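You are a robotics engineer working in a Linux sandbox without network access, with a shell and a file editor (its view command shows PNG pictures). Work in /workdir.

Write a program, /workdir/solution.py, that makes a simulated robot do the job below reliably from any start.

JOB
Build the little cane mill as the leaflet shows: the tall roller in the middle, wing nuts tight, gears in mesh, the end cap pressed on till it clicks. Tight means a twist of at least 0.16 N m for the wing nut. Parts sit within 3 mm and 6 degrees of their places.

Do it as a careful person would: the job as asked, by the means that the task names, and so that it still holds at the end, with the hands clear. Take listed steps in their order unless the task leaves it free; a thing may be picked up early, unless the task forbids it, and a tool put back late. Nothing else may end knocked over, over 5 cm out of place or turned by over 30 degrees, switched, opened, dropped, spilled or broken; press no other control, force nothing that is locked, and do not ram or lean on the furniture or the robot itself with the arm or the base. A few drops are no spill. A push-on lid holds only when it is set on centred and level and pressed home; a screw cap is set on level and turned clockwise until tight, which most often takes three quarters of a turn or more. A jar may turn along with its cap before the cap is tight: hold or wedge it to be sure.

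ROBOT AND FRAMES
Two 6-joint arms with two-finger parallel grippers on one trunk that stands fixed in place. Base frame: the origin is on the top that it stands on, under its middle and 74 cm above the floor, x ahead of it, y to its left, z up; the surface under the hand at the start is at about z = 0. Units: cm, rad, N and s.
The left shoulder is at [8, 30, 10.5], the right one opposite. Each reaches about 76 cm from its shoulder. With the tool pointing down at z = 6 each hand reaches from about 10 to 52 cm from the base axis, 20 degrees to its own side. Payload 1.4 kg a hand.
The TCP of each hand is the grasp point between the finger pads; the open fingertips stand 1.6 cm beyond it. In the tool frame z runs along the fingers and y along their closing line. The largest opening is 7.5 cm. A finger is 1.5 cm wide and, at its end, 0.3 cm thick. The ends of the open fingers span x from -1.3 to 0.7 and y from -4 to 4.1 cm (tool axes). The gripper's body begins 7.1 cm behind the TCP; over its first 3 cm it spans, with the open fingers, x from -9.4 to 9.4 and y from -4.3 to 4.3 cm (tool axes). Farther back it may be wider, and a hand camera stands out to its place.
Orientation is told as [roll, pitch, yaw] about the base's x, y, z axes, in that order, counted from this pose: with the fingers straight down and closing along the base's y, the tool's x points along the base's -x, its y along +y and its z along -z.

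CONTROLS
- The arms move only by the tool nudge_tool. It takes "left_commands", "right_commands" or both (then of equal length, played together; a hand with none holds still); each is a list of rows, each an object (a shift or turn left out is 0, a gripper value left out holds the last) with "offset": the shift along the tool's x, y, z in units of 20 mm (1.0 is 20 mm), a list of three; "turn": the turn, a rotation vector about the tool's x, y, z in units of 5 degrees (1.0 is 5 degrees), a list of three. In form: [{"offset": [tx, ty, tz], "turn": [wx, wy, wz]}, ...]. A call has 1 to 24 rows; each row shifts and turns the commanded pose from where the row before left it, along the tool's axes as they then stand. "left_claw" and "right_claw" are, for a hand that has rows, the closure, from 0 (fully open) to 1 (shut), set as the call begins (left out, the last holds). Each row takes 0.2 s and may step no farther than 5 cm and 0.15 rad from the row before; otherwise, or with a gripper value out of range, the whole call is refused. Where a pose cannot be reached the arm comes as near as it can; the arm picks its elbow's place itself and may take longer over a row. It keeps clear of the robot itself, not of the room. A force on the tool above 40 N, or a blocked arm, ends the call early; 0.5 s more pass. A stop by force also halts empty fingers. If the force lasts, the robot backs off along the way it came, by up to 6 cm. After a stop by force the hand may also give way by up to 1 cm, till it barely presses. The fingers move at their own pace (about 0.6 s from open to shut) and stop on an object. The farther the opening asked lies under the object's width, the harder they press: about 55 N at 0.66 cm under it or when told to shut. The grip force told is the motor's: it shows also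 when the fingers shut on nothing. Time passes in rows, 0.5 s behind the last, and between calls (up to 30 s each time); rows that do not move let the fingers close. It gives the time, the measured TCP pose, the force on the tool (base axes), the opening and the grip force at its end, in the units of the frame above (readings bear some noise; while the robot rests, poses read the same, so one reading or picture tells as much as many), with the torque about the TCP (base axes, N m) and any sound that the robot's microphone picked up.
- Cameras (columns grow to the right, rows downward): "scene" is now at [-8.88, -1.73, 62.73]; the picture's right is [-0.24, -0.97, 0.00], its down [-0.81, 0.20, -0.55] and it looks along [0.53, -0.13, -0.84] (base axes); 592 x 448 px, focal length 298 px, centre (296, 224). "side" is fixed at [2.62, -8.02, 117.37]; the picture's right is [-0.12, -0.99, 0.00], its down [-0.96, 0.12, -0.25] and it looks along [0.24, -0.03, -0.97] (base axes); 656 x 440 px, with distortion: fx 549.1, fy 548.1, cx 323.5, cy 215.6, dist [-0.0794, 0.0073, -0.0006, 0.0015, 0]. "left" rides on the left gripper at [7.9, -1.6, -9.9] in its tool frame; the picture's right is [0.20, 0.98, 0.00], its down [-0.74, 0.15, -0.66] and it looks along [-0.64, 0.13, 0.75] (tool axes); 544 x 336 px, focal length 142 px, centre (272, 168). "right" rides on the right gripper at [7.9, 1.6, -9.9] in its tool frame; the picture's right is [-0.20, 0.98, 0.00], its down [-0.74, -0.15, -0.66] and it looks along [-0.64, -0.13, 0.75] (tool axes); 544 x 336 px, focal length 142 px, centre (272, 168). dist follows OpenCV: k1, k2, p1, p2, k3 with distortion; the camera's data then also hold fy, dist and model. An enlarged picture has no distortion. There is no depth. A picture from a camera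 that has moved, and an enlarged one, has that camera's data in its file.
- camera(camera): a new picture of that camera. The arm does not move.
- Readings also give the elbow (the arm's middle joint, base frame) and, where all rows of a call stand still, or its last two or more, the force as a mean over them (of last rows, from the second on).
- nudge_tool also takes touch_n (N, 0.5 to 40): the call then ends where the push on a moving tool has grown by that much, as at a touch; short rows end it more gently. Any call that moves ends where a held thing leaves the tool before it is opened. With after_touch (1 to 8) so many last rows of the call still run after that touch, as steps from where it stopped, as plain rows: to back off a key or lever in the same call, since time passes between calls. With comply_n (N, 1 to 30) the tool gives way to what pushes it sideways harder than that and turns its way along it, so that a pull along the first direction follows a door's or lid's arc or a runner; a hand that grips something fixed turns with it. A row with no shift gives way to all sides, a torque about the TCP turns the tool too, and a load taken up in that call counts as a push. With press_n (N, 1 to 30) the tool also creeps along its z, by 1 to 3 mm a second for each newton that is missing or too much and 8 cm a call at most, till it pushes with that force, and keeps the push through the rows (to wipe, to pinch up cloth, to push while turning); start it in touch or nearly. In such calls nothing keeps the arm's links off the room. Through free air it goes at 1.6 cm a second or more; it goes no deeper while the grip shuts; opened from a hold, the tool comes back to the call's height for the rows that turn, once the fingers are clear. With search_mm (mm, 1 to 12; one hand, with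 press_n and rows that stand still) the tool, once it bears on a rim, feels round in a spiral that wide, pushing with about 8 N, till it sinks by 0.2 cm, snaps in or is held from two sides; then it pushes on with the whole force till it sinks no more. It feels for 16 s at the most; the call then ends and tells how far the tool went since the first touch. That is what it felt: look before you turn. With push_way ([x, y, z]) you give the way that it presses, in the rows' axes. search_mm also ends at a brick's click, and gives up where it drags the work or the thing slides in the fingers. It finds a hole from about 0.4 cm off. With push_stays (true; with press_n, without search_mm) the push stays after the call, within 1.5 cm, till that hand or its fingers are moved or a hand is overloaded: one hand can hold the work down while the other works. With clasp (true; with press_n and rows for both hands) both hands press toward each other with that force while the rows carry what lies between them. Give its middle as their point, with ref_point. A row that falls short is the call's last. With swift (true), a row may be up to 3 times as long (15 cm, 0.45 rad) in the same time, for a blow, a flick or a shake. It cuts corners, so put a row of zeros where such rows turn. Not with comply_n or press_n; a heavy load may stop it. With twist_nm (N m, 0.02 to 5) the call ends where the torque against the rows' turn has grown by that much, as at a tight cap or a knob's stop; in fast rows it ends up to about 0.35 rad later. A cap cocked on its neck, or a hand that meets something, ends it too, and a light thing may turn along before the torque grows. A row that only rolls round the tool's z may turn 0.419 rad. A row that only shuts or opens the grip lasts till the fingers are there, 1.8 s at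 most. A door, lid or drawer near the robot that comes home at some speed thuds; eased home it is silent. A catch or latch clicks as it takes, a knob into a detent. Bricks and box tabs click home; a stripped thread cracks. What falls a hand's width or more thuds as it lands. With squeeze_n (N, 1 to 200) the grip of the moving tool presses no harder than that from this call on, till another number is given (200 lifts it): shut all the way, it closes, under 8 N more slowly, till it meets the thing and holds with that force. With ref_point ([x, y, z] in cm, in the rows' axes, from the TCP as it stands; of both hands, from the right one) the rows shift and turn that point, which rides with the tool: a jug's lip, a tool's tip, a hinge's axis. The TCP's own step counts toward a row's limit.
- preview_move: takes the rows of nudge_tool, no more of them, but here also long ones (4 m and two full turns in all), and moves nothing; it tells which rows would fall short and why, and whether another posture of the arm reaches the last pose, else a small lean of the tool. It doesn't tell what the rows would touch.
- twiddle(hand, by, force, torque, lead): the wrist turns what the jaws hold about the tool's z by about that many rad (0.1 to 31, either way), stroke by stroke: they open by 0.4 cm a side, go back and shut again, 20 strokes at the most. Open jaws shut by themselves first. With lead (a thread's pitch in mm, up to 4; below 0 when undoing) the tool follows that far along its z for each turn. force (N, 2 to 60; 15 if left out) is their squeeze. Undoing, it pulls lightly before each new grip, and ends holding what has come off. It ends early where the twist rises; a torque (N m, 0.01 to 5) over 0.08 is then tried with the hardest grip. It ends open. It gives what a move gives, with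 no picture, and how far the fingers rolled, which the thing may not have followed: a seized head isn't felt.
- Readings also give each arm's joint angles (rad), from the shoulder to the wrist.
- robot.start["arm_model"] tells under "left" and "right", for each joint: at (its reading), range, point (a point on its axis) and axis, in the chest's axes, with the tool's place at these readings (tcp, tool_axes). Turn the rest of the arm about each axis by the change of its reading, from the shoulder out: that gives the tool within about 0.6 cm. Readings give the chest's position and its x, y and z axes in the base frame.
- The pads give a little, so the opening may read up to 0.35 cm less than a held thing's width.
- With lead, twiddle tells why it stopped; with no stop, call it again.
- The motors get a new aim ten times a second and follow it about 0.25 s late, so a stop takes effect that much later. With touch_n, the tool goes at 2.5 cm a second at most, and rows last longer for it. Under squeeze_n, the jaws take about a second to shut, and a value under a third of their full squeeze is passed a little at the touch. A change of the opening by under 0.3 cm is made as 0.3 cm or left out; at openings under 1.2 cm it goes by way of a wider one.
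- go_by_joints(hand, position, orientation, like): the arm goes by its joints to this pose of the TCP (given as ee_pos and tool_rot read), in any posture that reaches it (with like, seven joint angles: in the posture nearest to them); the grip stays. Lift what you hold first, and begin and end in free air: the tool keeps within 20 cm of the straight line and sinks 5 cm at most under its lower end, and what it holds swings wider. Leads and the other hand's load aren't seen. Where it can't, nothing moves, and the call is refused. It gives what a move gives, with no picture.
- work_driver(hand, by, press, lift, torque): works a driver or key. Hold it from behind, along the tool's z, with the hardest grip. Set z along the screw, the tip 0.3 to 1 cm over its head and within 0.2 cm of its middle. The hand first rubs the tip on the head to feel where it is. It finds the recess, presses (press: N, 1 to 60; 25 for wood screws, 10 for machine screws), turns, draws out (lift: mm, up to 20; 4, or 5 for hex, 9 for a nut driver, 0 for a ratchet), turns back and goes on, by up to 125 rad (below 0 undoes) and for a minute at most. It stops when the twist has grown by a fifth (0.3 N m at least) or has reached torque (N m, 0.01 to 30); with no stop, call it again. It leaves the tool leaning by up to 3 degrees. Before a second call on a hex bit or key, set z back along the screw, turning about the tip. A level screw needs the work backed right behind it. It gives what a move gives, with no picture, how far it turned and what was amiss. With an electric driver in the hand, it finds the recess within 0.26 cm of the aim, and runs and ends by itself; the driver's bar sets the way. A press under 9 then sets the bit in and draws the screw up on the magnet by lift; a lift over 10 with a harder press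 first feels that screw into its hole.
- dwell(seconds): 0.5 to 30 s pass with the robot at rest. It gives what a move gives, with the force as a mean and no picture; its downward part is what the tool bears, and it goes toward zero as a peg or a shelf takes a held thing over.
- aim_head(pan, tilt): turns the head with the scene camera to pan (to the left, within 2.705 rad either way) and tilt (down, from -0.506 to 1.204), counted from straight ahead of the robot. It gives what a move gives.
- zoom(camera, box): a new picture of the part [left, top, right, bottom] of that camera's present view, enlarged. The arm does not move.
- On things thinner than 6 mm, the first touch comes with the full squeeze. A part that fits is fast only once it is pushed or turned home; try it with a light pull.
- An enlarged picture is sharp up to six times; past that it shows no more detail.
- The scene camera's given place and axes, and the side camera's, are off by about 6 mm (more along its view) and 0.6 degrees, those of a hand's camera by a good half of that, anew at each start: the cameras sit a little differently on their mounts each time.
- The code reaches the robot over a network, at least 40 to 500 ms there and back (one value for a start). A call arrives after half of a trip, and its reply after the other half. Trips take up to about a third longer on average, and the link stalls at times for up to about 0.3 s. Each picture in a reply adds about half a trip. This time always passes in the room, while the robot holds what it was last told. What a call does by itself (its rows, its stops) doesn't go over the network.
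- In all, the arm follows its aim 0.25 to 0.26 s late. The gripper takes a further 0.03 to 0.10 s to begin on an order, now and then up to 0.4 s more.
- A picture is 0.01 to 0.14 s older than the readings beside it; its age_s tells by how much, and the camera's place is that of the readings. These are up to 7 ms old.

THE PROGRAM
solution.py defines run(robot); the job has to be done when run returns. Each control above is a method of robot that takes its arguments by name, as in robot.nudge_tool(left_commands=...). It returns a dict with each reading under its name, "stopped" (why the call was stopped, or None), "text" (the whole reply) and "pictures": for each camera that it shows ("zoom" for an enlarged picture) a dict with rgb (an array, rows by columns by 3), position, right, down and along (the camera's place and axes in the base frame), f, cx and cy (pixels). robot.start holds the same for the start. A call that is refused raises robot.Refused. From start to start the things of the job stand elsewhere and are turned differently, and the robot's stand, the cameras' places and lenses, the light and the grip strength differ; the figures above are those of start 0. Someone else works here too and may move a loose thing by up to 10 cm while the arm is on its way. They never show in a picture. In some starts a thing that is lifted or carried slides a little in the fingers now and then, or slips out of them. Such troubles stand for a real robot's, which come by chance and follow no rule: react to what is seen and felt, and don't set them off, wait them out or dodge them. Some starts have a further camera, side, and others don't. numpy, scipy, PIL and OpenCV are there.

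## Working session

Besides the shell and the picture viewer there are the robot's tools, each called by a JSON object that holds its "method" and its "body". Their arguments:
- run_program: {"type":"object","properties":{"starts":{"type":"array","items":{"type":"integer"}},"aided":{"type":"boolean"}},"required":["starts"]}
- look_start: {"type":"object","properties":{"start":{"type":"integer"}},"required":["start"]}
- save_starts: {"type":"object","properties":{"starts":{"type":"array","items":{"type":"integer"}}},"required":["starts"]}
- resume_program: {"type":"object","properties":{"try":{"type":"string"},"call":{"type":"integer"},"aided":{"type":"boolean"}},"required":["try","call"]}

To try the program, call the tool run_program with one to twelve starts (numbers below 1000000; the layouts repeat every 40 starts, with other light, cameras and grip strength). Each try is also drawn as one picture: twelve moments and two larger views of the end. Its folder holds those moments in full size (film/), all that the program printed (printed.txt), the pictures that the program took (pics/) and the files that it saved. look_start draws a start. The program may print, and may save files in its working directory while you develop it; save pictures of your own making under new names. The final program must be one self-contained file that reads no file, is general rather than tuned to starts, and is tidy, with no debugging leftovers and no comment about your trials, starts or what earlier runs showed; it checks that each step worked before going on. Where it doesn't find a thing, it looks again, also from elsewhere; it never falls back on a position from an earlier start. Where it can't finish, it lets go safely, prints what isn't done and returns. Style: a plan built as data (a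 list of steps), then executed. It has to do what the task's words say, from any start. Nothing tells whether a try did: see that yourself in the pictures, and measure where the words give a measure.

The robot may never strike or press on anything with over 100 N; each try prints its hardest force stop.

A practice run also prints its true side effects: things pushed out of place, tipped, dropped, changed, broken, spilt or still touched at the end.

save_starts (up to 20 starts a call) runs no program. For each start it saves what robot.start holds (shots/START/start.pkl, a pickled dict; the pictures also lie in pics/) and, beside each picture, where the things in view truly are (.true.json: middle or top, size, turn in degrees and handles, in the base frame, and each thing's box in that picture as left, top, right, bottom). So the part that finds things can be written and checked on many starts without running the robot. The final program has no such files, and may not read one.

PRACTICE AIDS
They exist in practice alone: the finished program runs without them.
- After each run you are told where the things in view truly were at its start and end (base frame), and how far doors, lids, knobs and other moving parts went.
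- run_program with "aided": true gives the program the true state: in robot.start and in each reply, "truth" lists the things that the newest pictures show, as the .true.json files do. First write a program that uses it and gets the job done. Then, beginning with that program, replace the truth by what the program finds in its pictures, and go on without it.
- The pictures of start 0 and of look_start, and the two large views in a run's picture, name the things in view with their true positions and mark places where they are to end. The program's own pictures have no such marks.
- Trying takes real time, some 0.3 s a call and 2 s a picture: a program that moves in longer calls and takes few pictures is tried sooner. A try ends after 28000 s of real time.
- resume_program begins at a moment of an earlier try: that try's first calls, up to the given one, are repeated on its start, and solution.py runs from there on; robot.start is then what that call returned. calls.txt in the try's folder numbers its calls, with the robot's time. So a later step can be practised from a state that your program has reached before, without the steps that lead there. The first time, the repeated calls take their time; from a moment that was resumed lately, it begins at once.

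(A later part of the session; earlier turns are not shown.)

View /workdir/tmp/v.png

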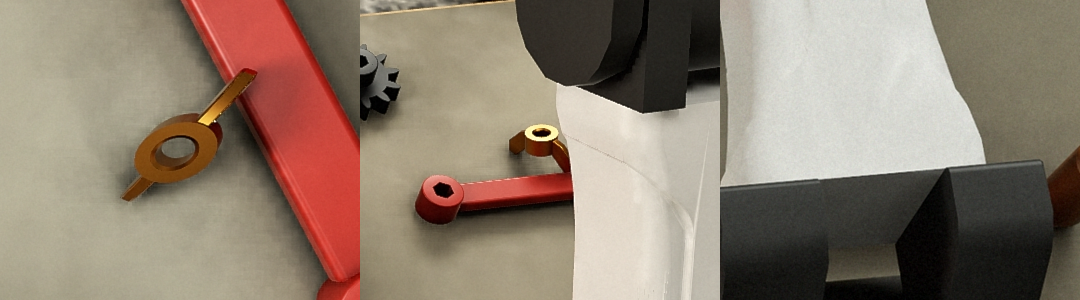

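```bash
cd /workdir && wc -l src/*.py harness.py && cat src/d_kit.py src/i_steps.py
```

```text
   182 src/a_geo.py
   156 src/b_shape.py
   270 src/c_fit.py
   279 src/d_kit.py
   317 src/e_arm.py
   191 src/f_world.py
   407 src/g_eyes.py
   274 src/h_plan.py
    40 src/i_steps.py
   432 src/j_hands.py
   315 src/k_build.py
    62 harness.py
  2925 total


# ---------------------------------------------------------------- the kit
# The world frame has its origin under the middle of the mill's foot, on the board; x points away
# from the spout. A part's frame has its origin at the bottom of its axis and z up, as it is built in.

TABLE = -1.2
BOARD = (-12.45, 20.55, -44.0, 44.0)
SHAFTS, STUDS, HOLDERS = (-5.0, 0.0, 5.0), (-10.8, 10.8), ((14.0, 20.0), (14.0, 29.0), (14.0, 38.0))
STUD_TOP, HUB_FLATS, HEX_PLAY = 12.9, 2.1, 8 * DEG


def at_height(outline, z):
    return [(*p, z) for p in outline]


def foot_shape():
    s = Shape(0.2, COLOURED)
    s.box(-5.8, 5.8, -12.8, 12.8, 0, 1.0, False)
    s.box(-8.5, -5.6, -1.6, 1.6, 0, 1.7, False)
    corners = np.array([(-5.8, -2), (-5.8, -12.8), (5.8, -12.8), (5.8, 12.8), (-5.8, 12.8), (-5.8, 2)])
    for a, b in zip(corners, corners[1:]):
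        low, high = np.minimum(a, b) - 0.2, np.maximum(a, b) + 0.2
        s.box(low[0], high[0], low[1], high[1], 0, 2.0, False)
        s.rod((*a, 2.0), (*b, 2.0), 0.2, paint=OUTLINE)
    for y in SHAFTS:
        s.drum(1.7, 1.0, 2.5, (0, y), (False, True), False, 0.12)
        s.circle(0.92, 2.35, (0, y), (1.07, 2.5), 0.12)
    for y in STUDS:
        s.drum(1.3, 1.0, 2.5, (0, y), (False, True), False, 0.12)
        s.drum(0.39, 2.5, STUD_TOP - 0.05, (0, y), (False, False))
        s.circle(0.3, STUD_TOP, (0, y))
    return s.finish()


def board_shape():
    s, (x0, x1, y0, y1) = Shape(0.5, COLOURED), BOARD
    for inset, z in ((0.22, 0.08), (0.0, -0.28)):
        s.loop(at_height([(x0 + inset, y0 + inset), (x1 - inset, y0 + inset), (x1 - inset, y1 - inset),
                          (x0 + inset, y1 - inset)], z))
    s.step = 0.2
    for at in HOLDERS:
        s.drum(2.2, 0, 2.1, at, (False, True))
        s.circle(0.61, 2.1, at)
    for y in (-8.0, 8.0):
        s.box(12.2, 17.8, y - 0.5, y + 0.5, 0, 0.8, False)
    return s.finish()


def slab_shape(rim=None):
    """The board's body, or only a rim of that width round it."""
    s, (x0, x1, y0, y1) = Shape(), BOARD
    for box in [(x0, x0 + rim, y0, y1), (x1 - rim, x1, y0, y1), (x0, x1, y0, y0 + rim), (x0, x1, y1 - rim, y1)] \
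            if rim else [BOARD]:
        s.box(*box, TABLE, -0.1, False)
    return s.finish()


def leaflet_shape():
    s, section = Shape(0.6), [(0, 0), (14.9, 25.7), (19, 0)]
    s.block([(x, -21, z) for x, z in section], [(x, 21, z) for x, z in section], False)
    s.loop([(0, -21, 0.1), (0, 21, 0.1), (14.9, 21, 25.7), (14.9, -21, 25.7)])
    return s.finish()


def heap_shape(radius):
    s = Shape()
    s.drum(radius, 0, 6.0)
    s.drum(0.65 * radius, 6.0, 11.0)
    return s.finish()


def bush_shape():
    s = Shape(0.08, COLOURED)
    s.drum(0.78, 0, 0.2, rims=(True, False), sides=False)
    s.drum(0.89, 0.11, 1.5)
    s.drum(1.39, 1.5, 2.3)
    s.circle(0.63, 0)
    s.circle(0.77, 2.3)
    s.circle(0.63, 2.13, mouth=(0.77, 2.3))
    return s.finish()


def roller_shape(top, tip=None, flutes=0):
    s = Shape(0.12)
    for at in polygon(2.34, flutes) if flutes else ():
        s.line((*at, 2.0), (*at, 8.5))
    s.drum(0.46, 0, 0.2, rims=(True, False), sides=False)
    s.drum(0.59, 0.13, 2.0)
    s.drum(2.34, 2.0, 8.5)
    s.drum(0.59, 8.5, 9.5)
    s.drum(0.54, 9.5, top - 0.15, rims=(False, False))
    s.drum(0.39, top - 0.2, top, rims=(False, True), sides=False)
    if tip:
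        s.drum(0.29, top, tip)
    return s.finish()


def shaft_shape(top):
    """The six-sided upper end of a roller."""
    s = Shape(0.06)
    s.prism(polygon(0.577, 6), 9.5, top - 0.17, False)
    for corner in polygon(0.577, 6):
        s.line((*corner, 9.6), (*corner, top - 0.17))
    s.loop(at_height(polygon(0.577, 6), top - 0.17))
    s.loop(at_height(polygon(0.41, 6), top))
    return s.finish()


def spacer_shape():
    s = Shape(0.1)
    s.drum(0.9, 0, 7.5)
    for z, depth in ((0, 0.15), (7.5, -0.15)):
        s.circle(0.44, z + depth, mouth=(0.6, z), step=0.05)
    return s.finish()


def bridge_shape():
    s = Shape(0.2, COLOURED)
    s.box(-2.3, 2.3, -12.5, 12.5, 0, 1.0)
    for y in SHAFTS + STUDS:
        s.circle(0.61 if y in SHAFTS else 0.4, 1.0, (0, y), step=0.1)
    return s.finish()


def nut_shape():
    s = Shape(0.06, COLOURED)
    s.drum(0.9, 0, 1.1)
    s.circle(0.42, 1.1)
    s.circle(0.42, 0)
    wing = [(0.7, 0.15), (1.35, 0.4), (2.08, 1.2), (2.07, 1.92), (1.59, 2.1), (0.67, 1.06)]
    for k in (1, -1):
        s.block([(k * x, -0.17, z) for x, z in wing], [(k * x, 0.17, z) for x, z in wing])
    return s.finish()


def gear_shape():
    s = Shape(0.1)
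    s.drum(2.1, 0, 1.2, rims=(False, False), sides=False)
    s.drum(1.19, 1.2, 2.37, rims=(False, True))
    tooth = [(2.05, -0.275), (2.5, -0.235), (2.85, -0.085), (2.85, 0.085), (2.5, 0.235), (2.05, 0.275)]
    for k in range(12):
        low, high = (apply(spin(k * 30 * DEG), at_height(tooth, z)) for z in (0, 1.2))
        s.block(low, high, False)
        for i in range(5):
            s.line(low[i], low[i + 1])
            s.line(high[i], high[i + 1])
        s.line(low[2], high[2])
        s.line(low[3], high[3])
        s.line(high[5], apply(spin(30 * DEG), high[0]))
    s.step = 0.04
    s.loop(at_height(polygon(0.612, 6), 2.4))
    s.loop(at_height(polygon(0.612, 6), 0))
    return s.finish()


def crank_shape():
    s = Shape(0.15, COLOURED)
    s.box(0.9, 13.9, -0.75, 0.75, 0.4, 1.2)
    s.drum(1.1, 1.2, 6.5, (13.3, 0))
    s.drum(0.78, 6.5, 7.0, (13.3, 0), (False, True), False)
    s.step = 0.07
    s.drum(1.2, 0, 1.6)
    s.loop(at_height(polygon(0.612, 6, 30 * DEG), 1.6))
    return s.finish()


def cap_shape():
    s = Shape(0.07, COLOURED)
    s.drum(1.1, 0, 1.21)
    s.drum(0.79, 1.2, 1.5, rims=(False, True), sides=False)
    s.circle(0.43, 0)
    return s.finish()


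def plain_shape(*drums):
    s = Shape(0.3)
    for r, z0, z1 in drums:
        s.drum(r, z0, z1)
    return s.finish()


@dataclass
class Hold:
    """Where a part may be gripped: a point, the width there and the closing lines' headings (degrees)."""
    point: tuple
    width: float
    headings: tuple = (0,)
    cost: float = 0.0


@dataclass(eq=False)
class Kind:
    """A kind of part. It looks the same after 1/turns of a turn round its axis (24: it is round).
    It may be found at these tilts, and be laid down at one tilt to rest at a second, rolled by a third angle."""
    name: str
    count: int
    colour: str
    shape: Shape
    turns: int
    holds: list
    tilts: tuple
    lays: tuple = ((0, 0),)
    solid: Shape = None
    pattern: Shape = None
    weight: float = 0.0
    centre: tuple = (0, 0, 0.5)

    def __post_init__(self):
        self.solid, self.pattern = self.solid or self.shape, self.pattern or self.shape
        self.middle = self.shape.centre
        skin = np.vstack([self.solid.samples[:, :3]] + [self._skin(rod) for rod in self.solid.rods])
        self.skin = skin[np.unique(np.round(skin / 0.35), axis=0, return_index=True)[1]]

    def other_turns(self):
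        """Turns round its axis that make it look different, the least first."""
        twelfths = sorted(range(-5, 7), key=abs) if self.turns < 24 else [0]
        return [k * math.pi / 6 / self.turns for k in twelfths]

    @staticmethod
    def _skin(rod):
        rings = np.linspace(0, rod[6], max(2, round(rod[6] / 0.7)))
        return np.array([(*(rod[:2] + p), rod[2] + z) for z in rings for p in polygon(rod[7], round(6 + 6 * rod[7]))])


def along_axis(width, heights, cost=0.0):
    return [Hold((0, 0, z), width, cost=cost) for z in heights]


def roller_kind(name, count, top, tip, shaft_holds):
    holds = [Hold((0, 0, z), 4.65, cost=0.15 * abs(z - 5.4)) for z in (4.2, 5.4, 6.6, 7.7)]
    return Kind(name, count, "steel", roller_shape(top, tip), 24, holds + along_axis(1.1, shaft_holds, 3.5),
                (0, 90, 101, 80), ((90, 90),), pattern=roller_shape(top, tip, 12), weight=4.7, centre=(0, 0, 5.4))


BUSH = Kind("bush", 3, "bronze", bush_shape(), 24, along_axis(2.8, [1.9]) + along_axis(1.8, [0.6], 0.3), (0, 180, 72, 90, 35),
            ((0, 0), (15, 0), (72, 72), (88, 72), (102, 72), (180, 180)))
SIDE_ROLLER = roller_kind("side roller", 2, 11.8, None, [10.6])
KING_ROLLER = roller_kind("king roller", 1, 14.2, 15.1, [10.8, 12.4])
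SPACER = Kind("spacer", 2, "grey", spacer_shape(), 24, along_axis(1.8, [3.8, 5.0, 6.2]), (0, 90), ((0, 0), (90, 90)))
BRIDGE = Kind("bridge", 1, "red", bridge_shape(), 2,
              [Hold((0, y, 0.5), 4.6, cost=0.15 * abs(y)) for y in (-4, -2.5, -1, 1, 2.5, 4)], (0,), weight=3.0)
NUT = Kind("wing nut", 2, "bronze", nut_shape(), 2,
           [Hold((0, 0, 0.7), 1.8, (90,)), Hold((0, 0, 1.55), 4.15, (0,), 0.6), Hold((0, 0, 1.55), 4.05, (-16, 16), 3.0),
            Hold((1.6, 0, 1.5), 0.35, (90, 270), 0.5)],
           (0, 25, 48, 90, 125, 180), ((0, 0), (15, 0), (28, 0), (40, 0), (90, 90, 19), (90, 90, -19)))
GEAR = Kind("gear", 3, "black", gear_shape(), 6, [Hold((0, 0, 2.0), 2.35, (30,))], (0, 16, 180, 145),
            solid=plain_shape((2.85, 0, 1.2), (1.2, 1.2, 2.4)))
CRANK = Kind("crank", 1, "red", crank_shape(), 1,
             [Hold((x, 0, 0.8), 1.5, (90, 270), 0.25 * (x - 2.2)) for x in (2.2, 3.0, 4.2, 6.0)], (0,))
CAP = Kind("end cap", 1, "yellow", cap_shape(), 24, along_axis(2.2, [0.5, 0.9]), (0, 180, 90, 45),
           ((0, 0), (20, 0), (90, 90), (78, 90), (102, 90), (180, 180)))
KINDS = [BRIDGE, CRANK, GEAR, BUSH, NUT, CAP, KING_ROLLER, SIDE_ROLLER, SPACER]

FOOT_SHAPE, BOARD_SHAPE, LEAFLET_SHAPE = foot_shape(), board_shape(), leaflet_shape()
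SLAB_SHAPE, RIM_SHAPE = slab_shape(), slab_shape(0.45)
SHAFT_SHAPES = {SIDE_ROLLER.name: shaft_shape(11.8), KING_ROLLER.name: shaft_shape(14.2)}


def ground(pts):
    """The height of the foot's tray, the board or the table under points."""
    x0, x1, y0, y1 = BOARD
    x, y = pts[..., 0], pts[..., 1]
    return np.where((x > x0) & (x < x1) & (y > y0) & (y < y1), 1.0 * ((abs(x) < 5.8) & (abs(y) < 12.8)), TABLE)


def ground_distance(pts):
    x0, x1, y0, y1 = BOARD
    x, y, z = pts[..., 0], pts[..., 1], pts[..., 2]
    beyond = np.maximum(np.maximum(x0 - x, x - x1), np.maximum(y0 - y, y - y1))
    to_board = np.where(beyond > 0, np.hypot(beyond, np.maximum(z, 0)), z)
    return np.minimum(to_board, z - TABLE)


def resting(kind, R, xy):
    """The pose of a part with that orientation and its middle over xy, let down on the board or table."""
    T = pose(np.array([xy[0], xy[1], 0.0]) - R @ kind.middle, R)
    skin = apply(T, kind.skin)
    return shifted(T, Z * (ground(skin) - skin[:, 2]).max())


# ---------------------------------------------------------------- the plan


@dataclass(eq=False)
class Step:
    """What to do with a part: its seat on the foot, the heights over the seat at which it may catch
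    on its way down, its heading there (degrees) and the most force (N) that it is pushed with."""
    name: str
    skill: str
    kind: Kind
    seat: tuple
    ledges: tuple = ()
    heading: float = 0.0
    push: float = 12.0


PLAN = [
    Step("put in the middle bush", "slip_on", BUSH, (0, 0, 1.1), (1.4,)),
    Step("put in the right bush", "slip_on", BUSH, (0, -5, 1.1), (1.4,)),
    Step("put in the left bush", "slip_on", BUSH, (0, 5, 1.1), (1.4,)),
    Step("put in the tall roller", "slip_on", KING_ROLLER, (0, 0, 1.4), (2.0,)),
    Step("put in the right roller", "slip_on", SIDE_ROLLER, (0, -5, 1.4), (2.0,)),
    Step("put in the left roller", "slip_on", SIDE_ROLLER, (0, 5, 1.4), (2.0,)),
    Step("put on the right spacer", "slip_on", SPACER, (0, -10.8, 2.55), (10.35,)),
    Step("put on the left spacer", "slip_on", SPACER, (0, 10.8, 2.55), (10.35,)),
    Step("put on the bridge", "lay_bridge", BRIDGE, (0, 0, 10.05), (6.45, 5.55, 3.15, 2.85, 1.0)),
    Step("start the right wing nut", "screw_on", NUT, (0, -10.8, 11.9), (1.0,)),
    Step("tighten the right wing nut", "tighten", NUT, (0, -10.8, 11.1)),
    Step("start the left wing nut", "screw_on", NUT, (0, 10.8, 11.9), (1.0,)),
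    Step("tighten the left wing nut", "tighten", NUT, (0, 10.8, 11.1)),
    Step("put on the middle gear", "key_on", GEAR, (0, 0, 11.1), (5.4, 4.5)),
    Step("mesh the right gear", "key_on", GEAR, (0, -5, 11.1), (2.1, 1.2), 15),
    Step("mesh the left gear", "key_on", GEAR, (0, 5, 11.1), (2.1, 1.2), 15),
    Step("put on the crank", "key_on", CRANK, (0, 0, 13.5), (3.0, 2.1), 30, 6.0),
    Step("press on the end cap", "press_on", CAP, (0, 0, 15.6), (0.9,), push=33.0),
]
HOVER = 1.0
THREAD_PITCH, TIGHT = 0.125, 0.34
```

```bash
cd /workdir && cat src/h_plan.py
```

```text
# ---------------------------------------------------------------- choosing grips and ways

APPROACH = 4.0
REGRASP_COST = 4.0
LEAST_PLAY = 0.6
NUT_OPENING, SHOVE_OPENING = 5.3, 1.3


@dataclass(eq=False)
class Spot:
    """A pose in which a part is picked up or let go, good as well after each 1/turns of a turn round its axis.
    Its way from there is told as (height, turn) pairs. Let go there, it comes to lie at `rest`."""
    T: np.ndarray
    turns: int
    way: tuple = ((0.0, 0.0), (3.0, 0.0))
    rest: object = None
    cost: float = 0.0
    socket: bool = False

    def poses(self):
        return self.T @ np.array([spin(2 * math.pi * k / self.turns) for k in range(self.turns)])


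@dataclass
class Grips:
    """Poses of the tool in a part's frame, with the part's width there and a cost for each."""
    poses: np.ndarray
    widths: np.ndarray
    costs: np.ndarray


def station(T, height, turn=0.0):
    return pose(Z * height) @ T @ spin(turn)


def hidden_share(kind, grip, width):
    """How much of a gripped part's edges the fingers hide from the hand's camera."""
    eye = apply(grip, np.mean(list(CAMERA_BOX.values()), 0))
    return covered(kind.shape.edges_from(eye, 4)[0], eye, hand_covers(grip, width)).mean()


@lru_cache(maxsize=None)
def grips_of(kind):
    found = []
    for hold in kind.holds:
        balls = hand_balls("right", hold.width + 0.3), hand_balls("left", hold.width + 0.3)
        balls = np.vstack([np.vstack(balls) - (0, 0, back, 0) for back in (0, 1, 2, 3)])
        for bearing, lean in itertools.product(hold.headings, range(-175, 180, 5) if kind.turns < 24 else range(-170, 181, 10)):
            y = rot(Z * bearing * DEG) @ X
            R = frame((0, 0, 0), rot(y * lean * DEG) @ -Z, y)[:3, :3]
            for depth, cost in ((1.35, 0.9), (1.1, 0.4), (0.7, 0.1), (0.2, 0.0)):
                G = pose(hold.point - R @ (0.3 * depth - 0.45, 0, depth), R)
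                if (kind.solid.distance(apply(G, balls[:, :3])) - balls[:, 3]).min() > 0.08:
                    found.append((G, hold.width, hold.cost + cost + 4.0 * max(hidden_share(kind, G, hold.width) - 0.5, 0)))
    return Grips(*(np.array(column) for column in zip(*found)))


def levelled(kind, T):
    """The same pose of a round part, turned so that its x axis is level."""
    if kind.turns < 24 or math.hypot(T[2, 0], T[2, 1]) < 0.05:
        return T
    return T @ spin(math.atan2(-T[2, 0], T[2, 1]))


def strain(world, arm, stations, openings, without=()):
    """What it costs to take the tool through each column of poses (stations, n, 4, 4); infinite where it can't be."""
    q, room = arm.joints(stations)
    room, costs = room.min(0), np.full(len(openings), np.inf)
    for opening in np.unique(openings[room > 0.07]):
        some = np.flatnonzero((openings == opening) & (room > 0.07))
        some = some[world.clearance(stations[0, some], hand_balls(arm.side, opening), []) > 0.1]
        gaps = np.full(len(some), 1.0)
        for at in q:
            gaps = np.minimum(gaps, world.arm_clearance(arm, at[some], opening, without, reach=1.0))
            some, gaps = some[gaps > 0.1], gaps[gaps > 0.1]
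        costs[some] = 0.15 / gaps + 0.1 / room[some]
    return costs


def rate(world, arm, part, spot, grips):
    """For each grip, what it costs to have it at a spot, and the part's pose there at that cost."""
    places = spot.poses()
    up = (places[:, None] @ grips.poses).reshape(-1, 4, 4)[:, 2]
    widths, costs = np.tile(grips.widths, len(places)), np.full(len(up), np.inf)
    hanging = (widths > 1.2) | (part.kind.colour != "steel") | (spot.T[2, 2] > 0.9)
    alive = (up[:, 2] < 0.2) & (abs(up[:, 1]) < 0.6) & hanging
    stations = [(station(places, *point)[:, None] @ grips.poses).reshape(-1, 4, 4)[alive] for point in spot.way]
    stations = np.array(stations + [stations[0] @ pose(-Z * APPROACH)])
    costs[alive] = strain(world, arm, stations, np.round(widths[alive] + LEAST_PLAY, 1), [part])
    looking_away = np.maximum(up @ arm.mount[:, 2] + 0.45, 0)
    shaky = np.tile(np.maximum(grips.costs - 2.0, 0), len(places))
    costs = costs + 1.5 * up[:, 1] ** 2 + 0.5 * (1 + up[:, 2]) + spot.socket * (2.5 * (1 + up[:, 2]) + 5.0 * (looking_away + shaky))
    costs = costs.reshape(len(places), -1)
    return costs.min(0) + spot.cost, places[costs.argmin(0)]


def fingertip_at(point, lean):
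    """The tool's pose with its fingertips on a point, closing along y and leaning that far toward x."""
    R = frame((0, 0, 0), rot(Y * -lean) @ -Z, Y)[:3, :3]
    return pose(point - R @ FINGERTIP, R)


def widest_sweep(world, seat, nut):
    """The arm and the grip that can turn a nut on its stud the farthest, and from which bearing to which."""
    bearings, options = np.arange(0, 360, 4) * DEG, []
    for arm, lean in itertools.product(world.arms.values(), np.arange(5, 41, 5) * DEG):
        grip = fingertip_at(0.55 * Z, lean)
        stations = np.array([[station(seat, height, bearing) @ grip for bearing in bearings] for height in (0, 1.6)])
        costs = sum(strain(world, arm, stations, np.full(len(bearings), opening), [nut]) for opening in (1.8, NUT_OPENING))
        runs, _ = ndimage.label(np.tile(costs < np.inf, 2))
        if runs.any():
            run = np.flatnonzero(runs == 1 + np.bincount(runs[runs > 0] - 1).argmax()) * 4 * DEG
            spare = max(np.ptp(run) - 184 * DEG, 0) / 2
            options.append((min(np.ptp(run), 184 * DEG) + 0.2 * spare - 0.5 * lean, arm, grip, run[-1] - spare, run[0] + spare))
    if not options:
        raise Trouble("no hand can turn the wing nut")
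    return max(options, key=lambda option: option[0])[1:]


def free_places(world, part):
    """Places on the board or the table with room to lay a part down and take it again."""
    xy, solids = area_grid(2.0).reshape(-1, 2), world.solids([part]) + world.stand
    x0, x1, y0, y1 = BOARD
    beyond = np.maximum(np.maximum(x0 - xy[:, 0], xy[:, 0] - x1), np.maximum(y0 - xy[:, 1], xy[:, 1] - y1))
    room = np.min([World.distance_to(np.column_stack([xy, ground(xy) + z]), solids, 10.0) for z in (0.5, 3.0)], 0)
    usable = (room > 3.2) & (abs(beyond) > 3.5) & (xy[:, 0] > -19) & (xy[:, 0] < 28) & (abs(xy[:, 1]) < 46)
    reaches = [np.linalg.norm(xy - apply(arm.stand, ARM_BASE[arm.side])[:2], axis=1) for arm in world.arms.values()]
    places = []
    for reach in reaches + [np.maximum(*reaches)]:
        merit = np.minimum(room, 5.0 + part.kind.shape.radius / 2) - 0.2 * abs(reach - 30) - 1.0 * (beyond > 0)
        merit[~usable] = -np.inf
        for _ in range(3):
            if merit.max() > -np.inf:
                places.append(xy[merit.argmax()])
                merit[np.linalg.norm(xy - places[-1], axis=1) < 8] = -np.inf
    return np.unique(places, axis=0)


def way_stations(world, part, lays=None):
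    """Spots where a part can be let go to be taken anew."""
    kind, spots, solids = part.kind, [], world.solids([part]) + world.stand
    for xy in free_places(world, part):
        rests = {}
        for bearing, (let_go, rest, *roll) in itertools.product(range(0, 360, 30), lays or kind.lays):
            on_end = let_go % 180 == 0
            if on_end and bearing >= (360 // kind.turns if kind.turns < 6 else 1):
                continue
            T = resting(kind, rot(Z * bearing * DEG) @ rot(X * let_go * DEG) @ rot(Z * sum(roll) * DEG), xy)
            skin = apply(T, kind.skin)
            low = skin[:, 2] < skin[:, 2].min() + 0.5
            if np.ptp(ground(skin[low])) > 0 or skin[:, 2].min() > ground(xy) + 0.05 or World.distance_to(skin, solids).min() < 0.9:
                continue
            spot = Spot(T, kind.turns if on_end else 2, cost=0.04 * abs(let_go - rest) + 0.5 * (rest % 180 > 0))
            key = (rest, bearing if rest % 180 or on_end else 0, *roll)
            spot.rest = rests.setdefault(key, spot) if let_go == rest else rests.get(key)
            if spot.rest:
                spots.append(spot)
    if kind.colour == "steel":
        for xy in HOLDERS:
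            if World.distance_to(np.array([(*xy, 5.0)]), world.solids([part], False), 9.0)[0] > 2.8:
                spots.append(Spot(pose((*xy, 0.1)), 24, socket=True, cost=0.5))
                spots[-1].rest = spots[-1]
    return spots


class Route:
    """How to get a part to one of some goals: in one grip if that is easy, else by way of other spots."""

    def __init__(self, world, part, goals):
        self.world, self.part, self.grips = world, part, grips_of(part.kind)
        part.T = levelled(part.kind, part.T)
        start = Spot(part.T, part.kind.turns)
        self.spots, self.onward = list(goals), np.zeros(len(goals))
        take, poses = self._rate(start)
        for side, tool in part.misses:
            turn = np.trace((poses @ np.tile(self.grips.poses, (2, 1, 1)))[:, :3, :3] @ tool[:3, :3].T, axis1=1, axis2=2)
            take = take + 3.0 * (turn > 2.85) * np.repeat([arm == side for arm in world.arms], len(self.grips.costs))
        take = take + np.tile(self.grips.costs, 2)
        put = np.array([self._rate(goal)[0] for goal in goals])
        if take.min() < np.inf and (take + put).min() > REGRASP_COST + 2.0:
            put = self._add_stations(put)
        total = take + (put + self.onward[:, None]).min(0)
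        best = int(total.argmin())
        self.cost, self.arm = total[best], list(world.arms.values())[best // len(self.grips.costs)]
        self.grip, self.width = self.grips.poses[best % len(self.grips.costs)], self.grips.widths[best % len(self.grips.costs)]
        self.start, self.planned = poses[best], self._planned_spot(put[:, best], best)

    def _planned_spot(self, costs, best):
        spot = self.spots[int((costs + self.onward).argmin())]
        return spot, self._rate(spot)[1][best]

    def _rate(self, spot):
        rated = [rate(self.world, arm, self.part, spot, self.grips) for arm in self.world.arms.values()]
        return [np.concatenate(column) for column in zip(*rated)]

    def _add_stations(self, put):
        goals, stations = len(self.spots), way_stations(self.world, self.part)
        self.spots += stations
        put = np.vstack([put] + [self._rate(spot)[0] for spot in stations])
        take = put[[self.spots.index(spot.rest) for spot in stations]] + np.tile(self.grips.costs, 2) + REGRASP_COST
        self.onward = np.r_[self.onward, np.full(len(stations), np.inf)]
        for _ in range(4):
            self.onward[goals:] = (take + (put + self.onward[:, None]).min(0)).min(1)
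        return put

    def next_spot(self, grip):
        """Where to take the part, now that it is gripped so, and its pose there."""
        found = best_spot(self.world, self.arm, self.part, grip, self.width, self.spots, self.onward)
        if not found and not alike(grip, self.grip):
            raise Trouble(f"the {self.part.kind.name} has shifted in the fingers")
        return found or self.planned


def taking_costs(world, part):
    return np.concatenate([rate(world, arm, part, Spot(part.T, part.kind.turns), grips_of(part.kind))[0] for arm in world.arms.values()])


def taking_cost(world, part, others):
    """What the easiest grip on a part costs, if of the loose parts only it and these others were there."""
    return taking_costs(world.with_parts(world.seated() + [part, *others]), part).min()


def clearing_routes(world, part):
    """Routes that take aside the loose parts which keep the hands from this one."""
    kept, hindering = [], []
    if taking_cost(world, part, kept) == np.inf:
        return
    for other in sorted(set(world.loose()) - {part}, key=lambda p: -np.linalg.norm(p.middle - part.middle)):
        (kept if taking_cost(world, part, kept + [other]) < np.inf else hindering).append(other)
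    for other in hindering:
        spots = [spot for spot in way_stations(world, other) if gap(spot.T, other.T)[0] > 4]
        for spot in spots:
            spot.cost += REGRASP_COST * (spot.rest.T[2, 2] < 0.9) + 2 * taking_cost(world, part, kept + [Part(other.kind, spot.rest.T)])
        if any(spot.cost < np.inf for spot in spots):
            yield Route(world, other, [spot for spot in spots if spot.cost < np.inf])


def shoves(world, part):
    """Pushes with the fingertips that slide a part, as (how easy it may then be to grip, arm, part, tool's start, move)."""
    kind, skin = part.kind, apply(part.T, part.kind.skin)
    rest = world.with_parts([other for other in world.parts if other is not part])
    stances = [(0, 180), (15, 180), (38, 0), *itertools.product((0, 20, 38), (90, -90))]
    stances = np.array([spin(turn * DEG) @ fingertip_at(0.55 * Z, lean * DEG) for lean, turn in stances])
    openings = np.full(len(stances), SHOVE_OPENING)
    for bearing, far in itertools.product(np.arange(0, 360, 30) * DEG, (2.5, 5.0)):
        way = rot(Z * bearing) @ X
        if world.distance(np.linspace(skin, skin + way * (far + 0.5), 8).reshape(-1, 3) + 0.3 * Z, rest.solids() + world.stand).min() < -0.1:
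            continue
        behind = part.middle + way * (((skin - part.middle) @ way).min() - 1.4)
        tools, move = pose([*behind[:2], ground(part.middle)]) @ spin(bearing) @ stances, way * (far + 0.8)
        costs = np.array([strain(world, arm, np.array([tools, pose(3 * Z) @ tools]), openings)
                          + strain(rest, arm, np.array([pose(move * share) @ tools for share in (0.33, 0.67, 1)]), openings)
                          for arm in world.arms.values()])
        if costs.min() < np.inf:
            outcomes = [resting(kind, rot(Z * turn * DEG) @ part.T[:3, :3], part.middle + far * way) for turn in (0, 0, -25, 25, -50, 50)]
            ease = np.mean([np.log1p(np.isfinite(taking_costs(rest, Part(kind, T))).sum()) for T in outcomes])
            side, stance = np.unravel_index(costs.argmin(), costs.shape)
            yield ease - 0.1 * costs.min(), list(world.arms.values())[side], part, tools[stance], move


def cheapest(routes):
    return min((route for route in routes if route.cost < np.inf), key=lambda route: route.cost, default=None)


def best_spot(world, arm, part, grip, width, spots, onward):
    """Where to let a part go, as it is gripped: the spot and the part's pose there, or None."""
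    grips, best = Grips(grip[None], np.array([width]), np.zeros(1)), (np.inf, None)
    for index in np.argsort(onward):
        if onward[index] < best[0]:
            cost, poses = rate(world, arm, part, spots[index], grips)
            best = min(best, (cost[0] + onward[index], (spots[index], poses[0])), key=lambda option: option[0])
    return best[1]
```

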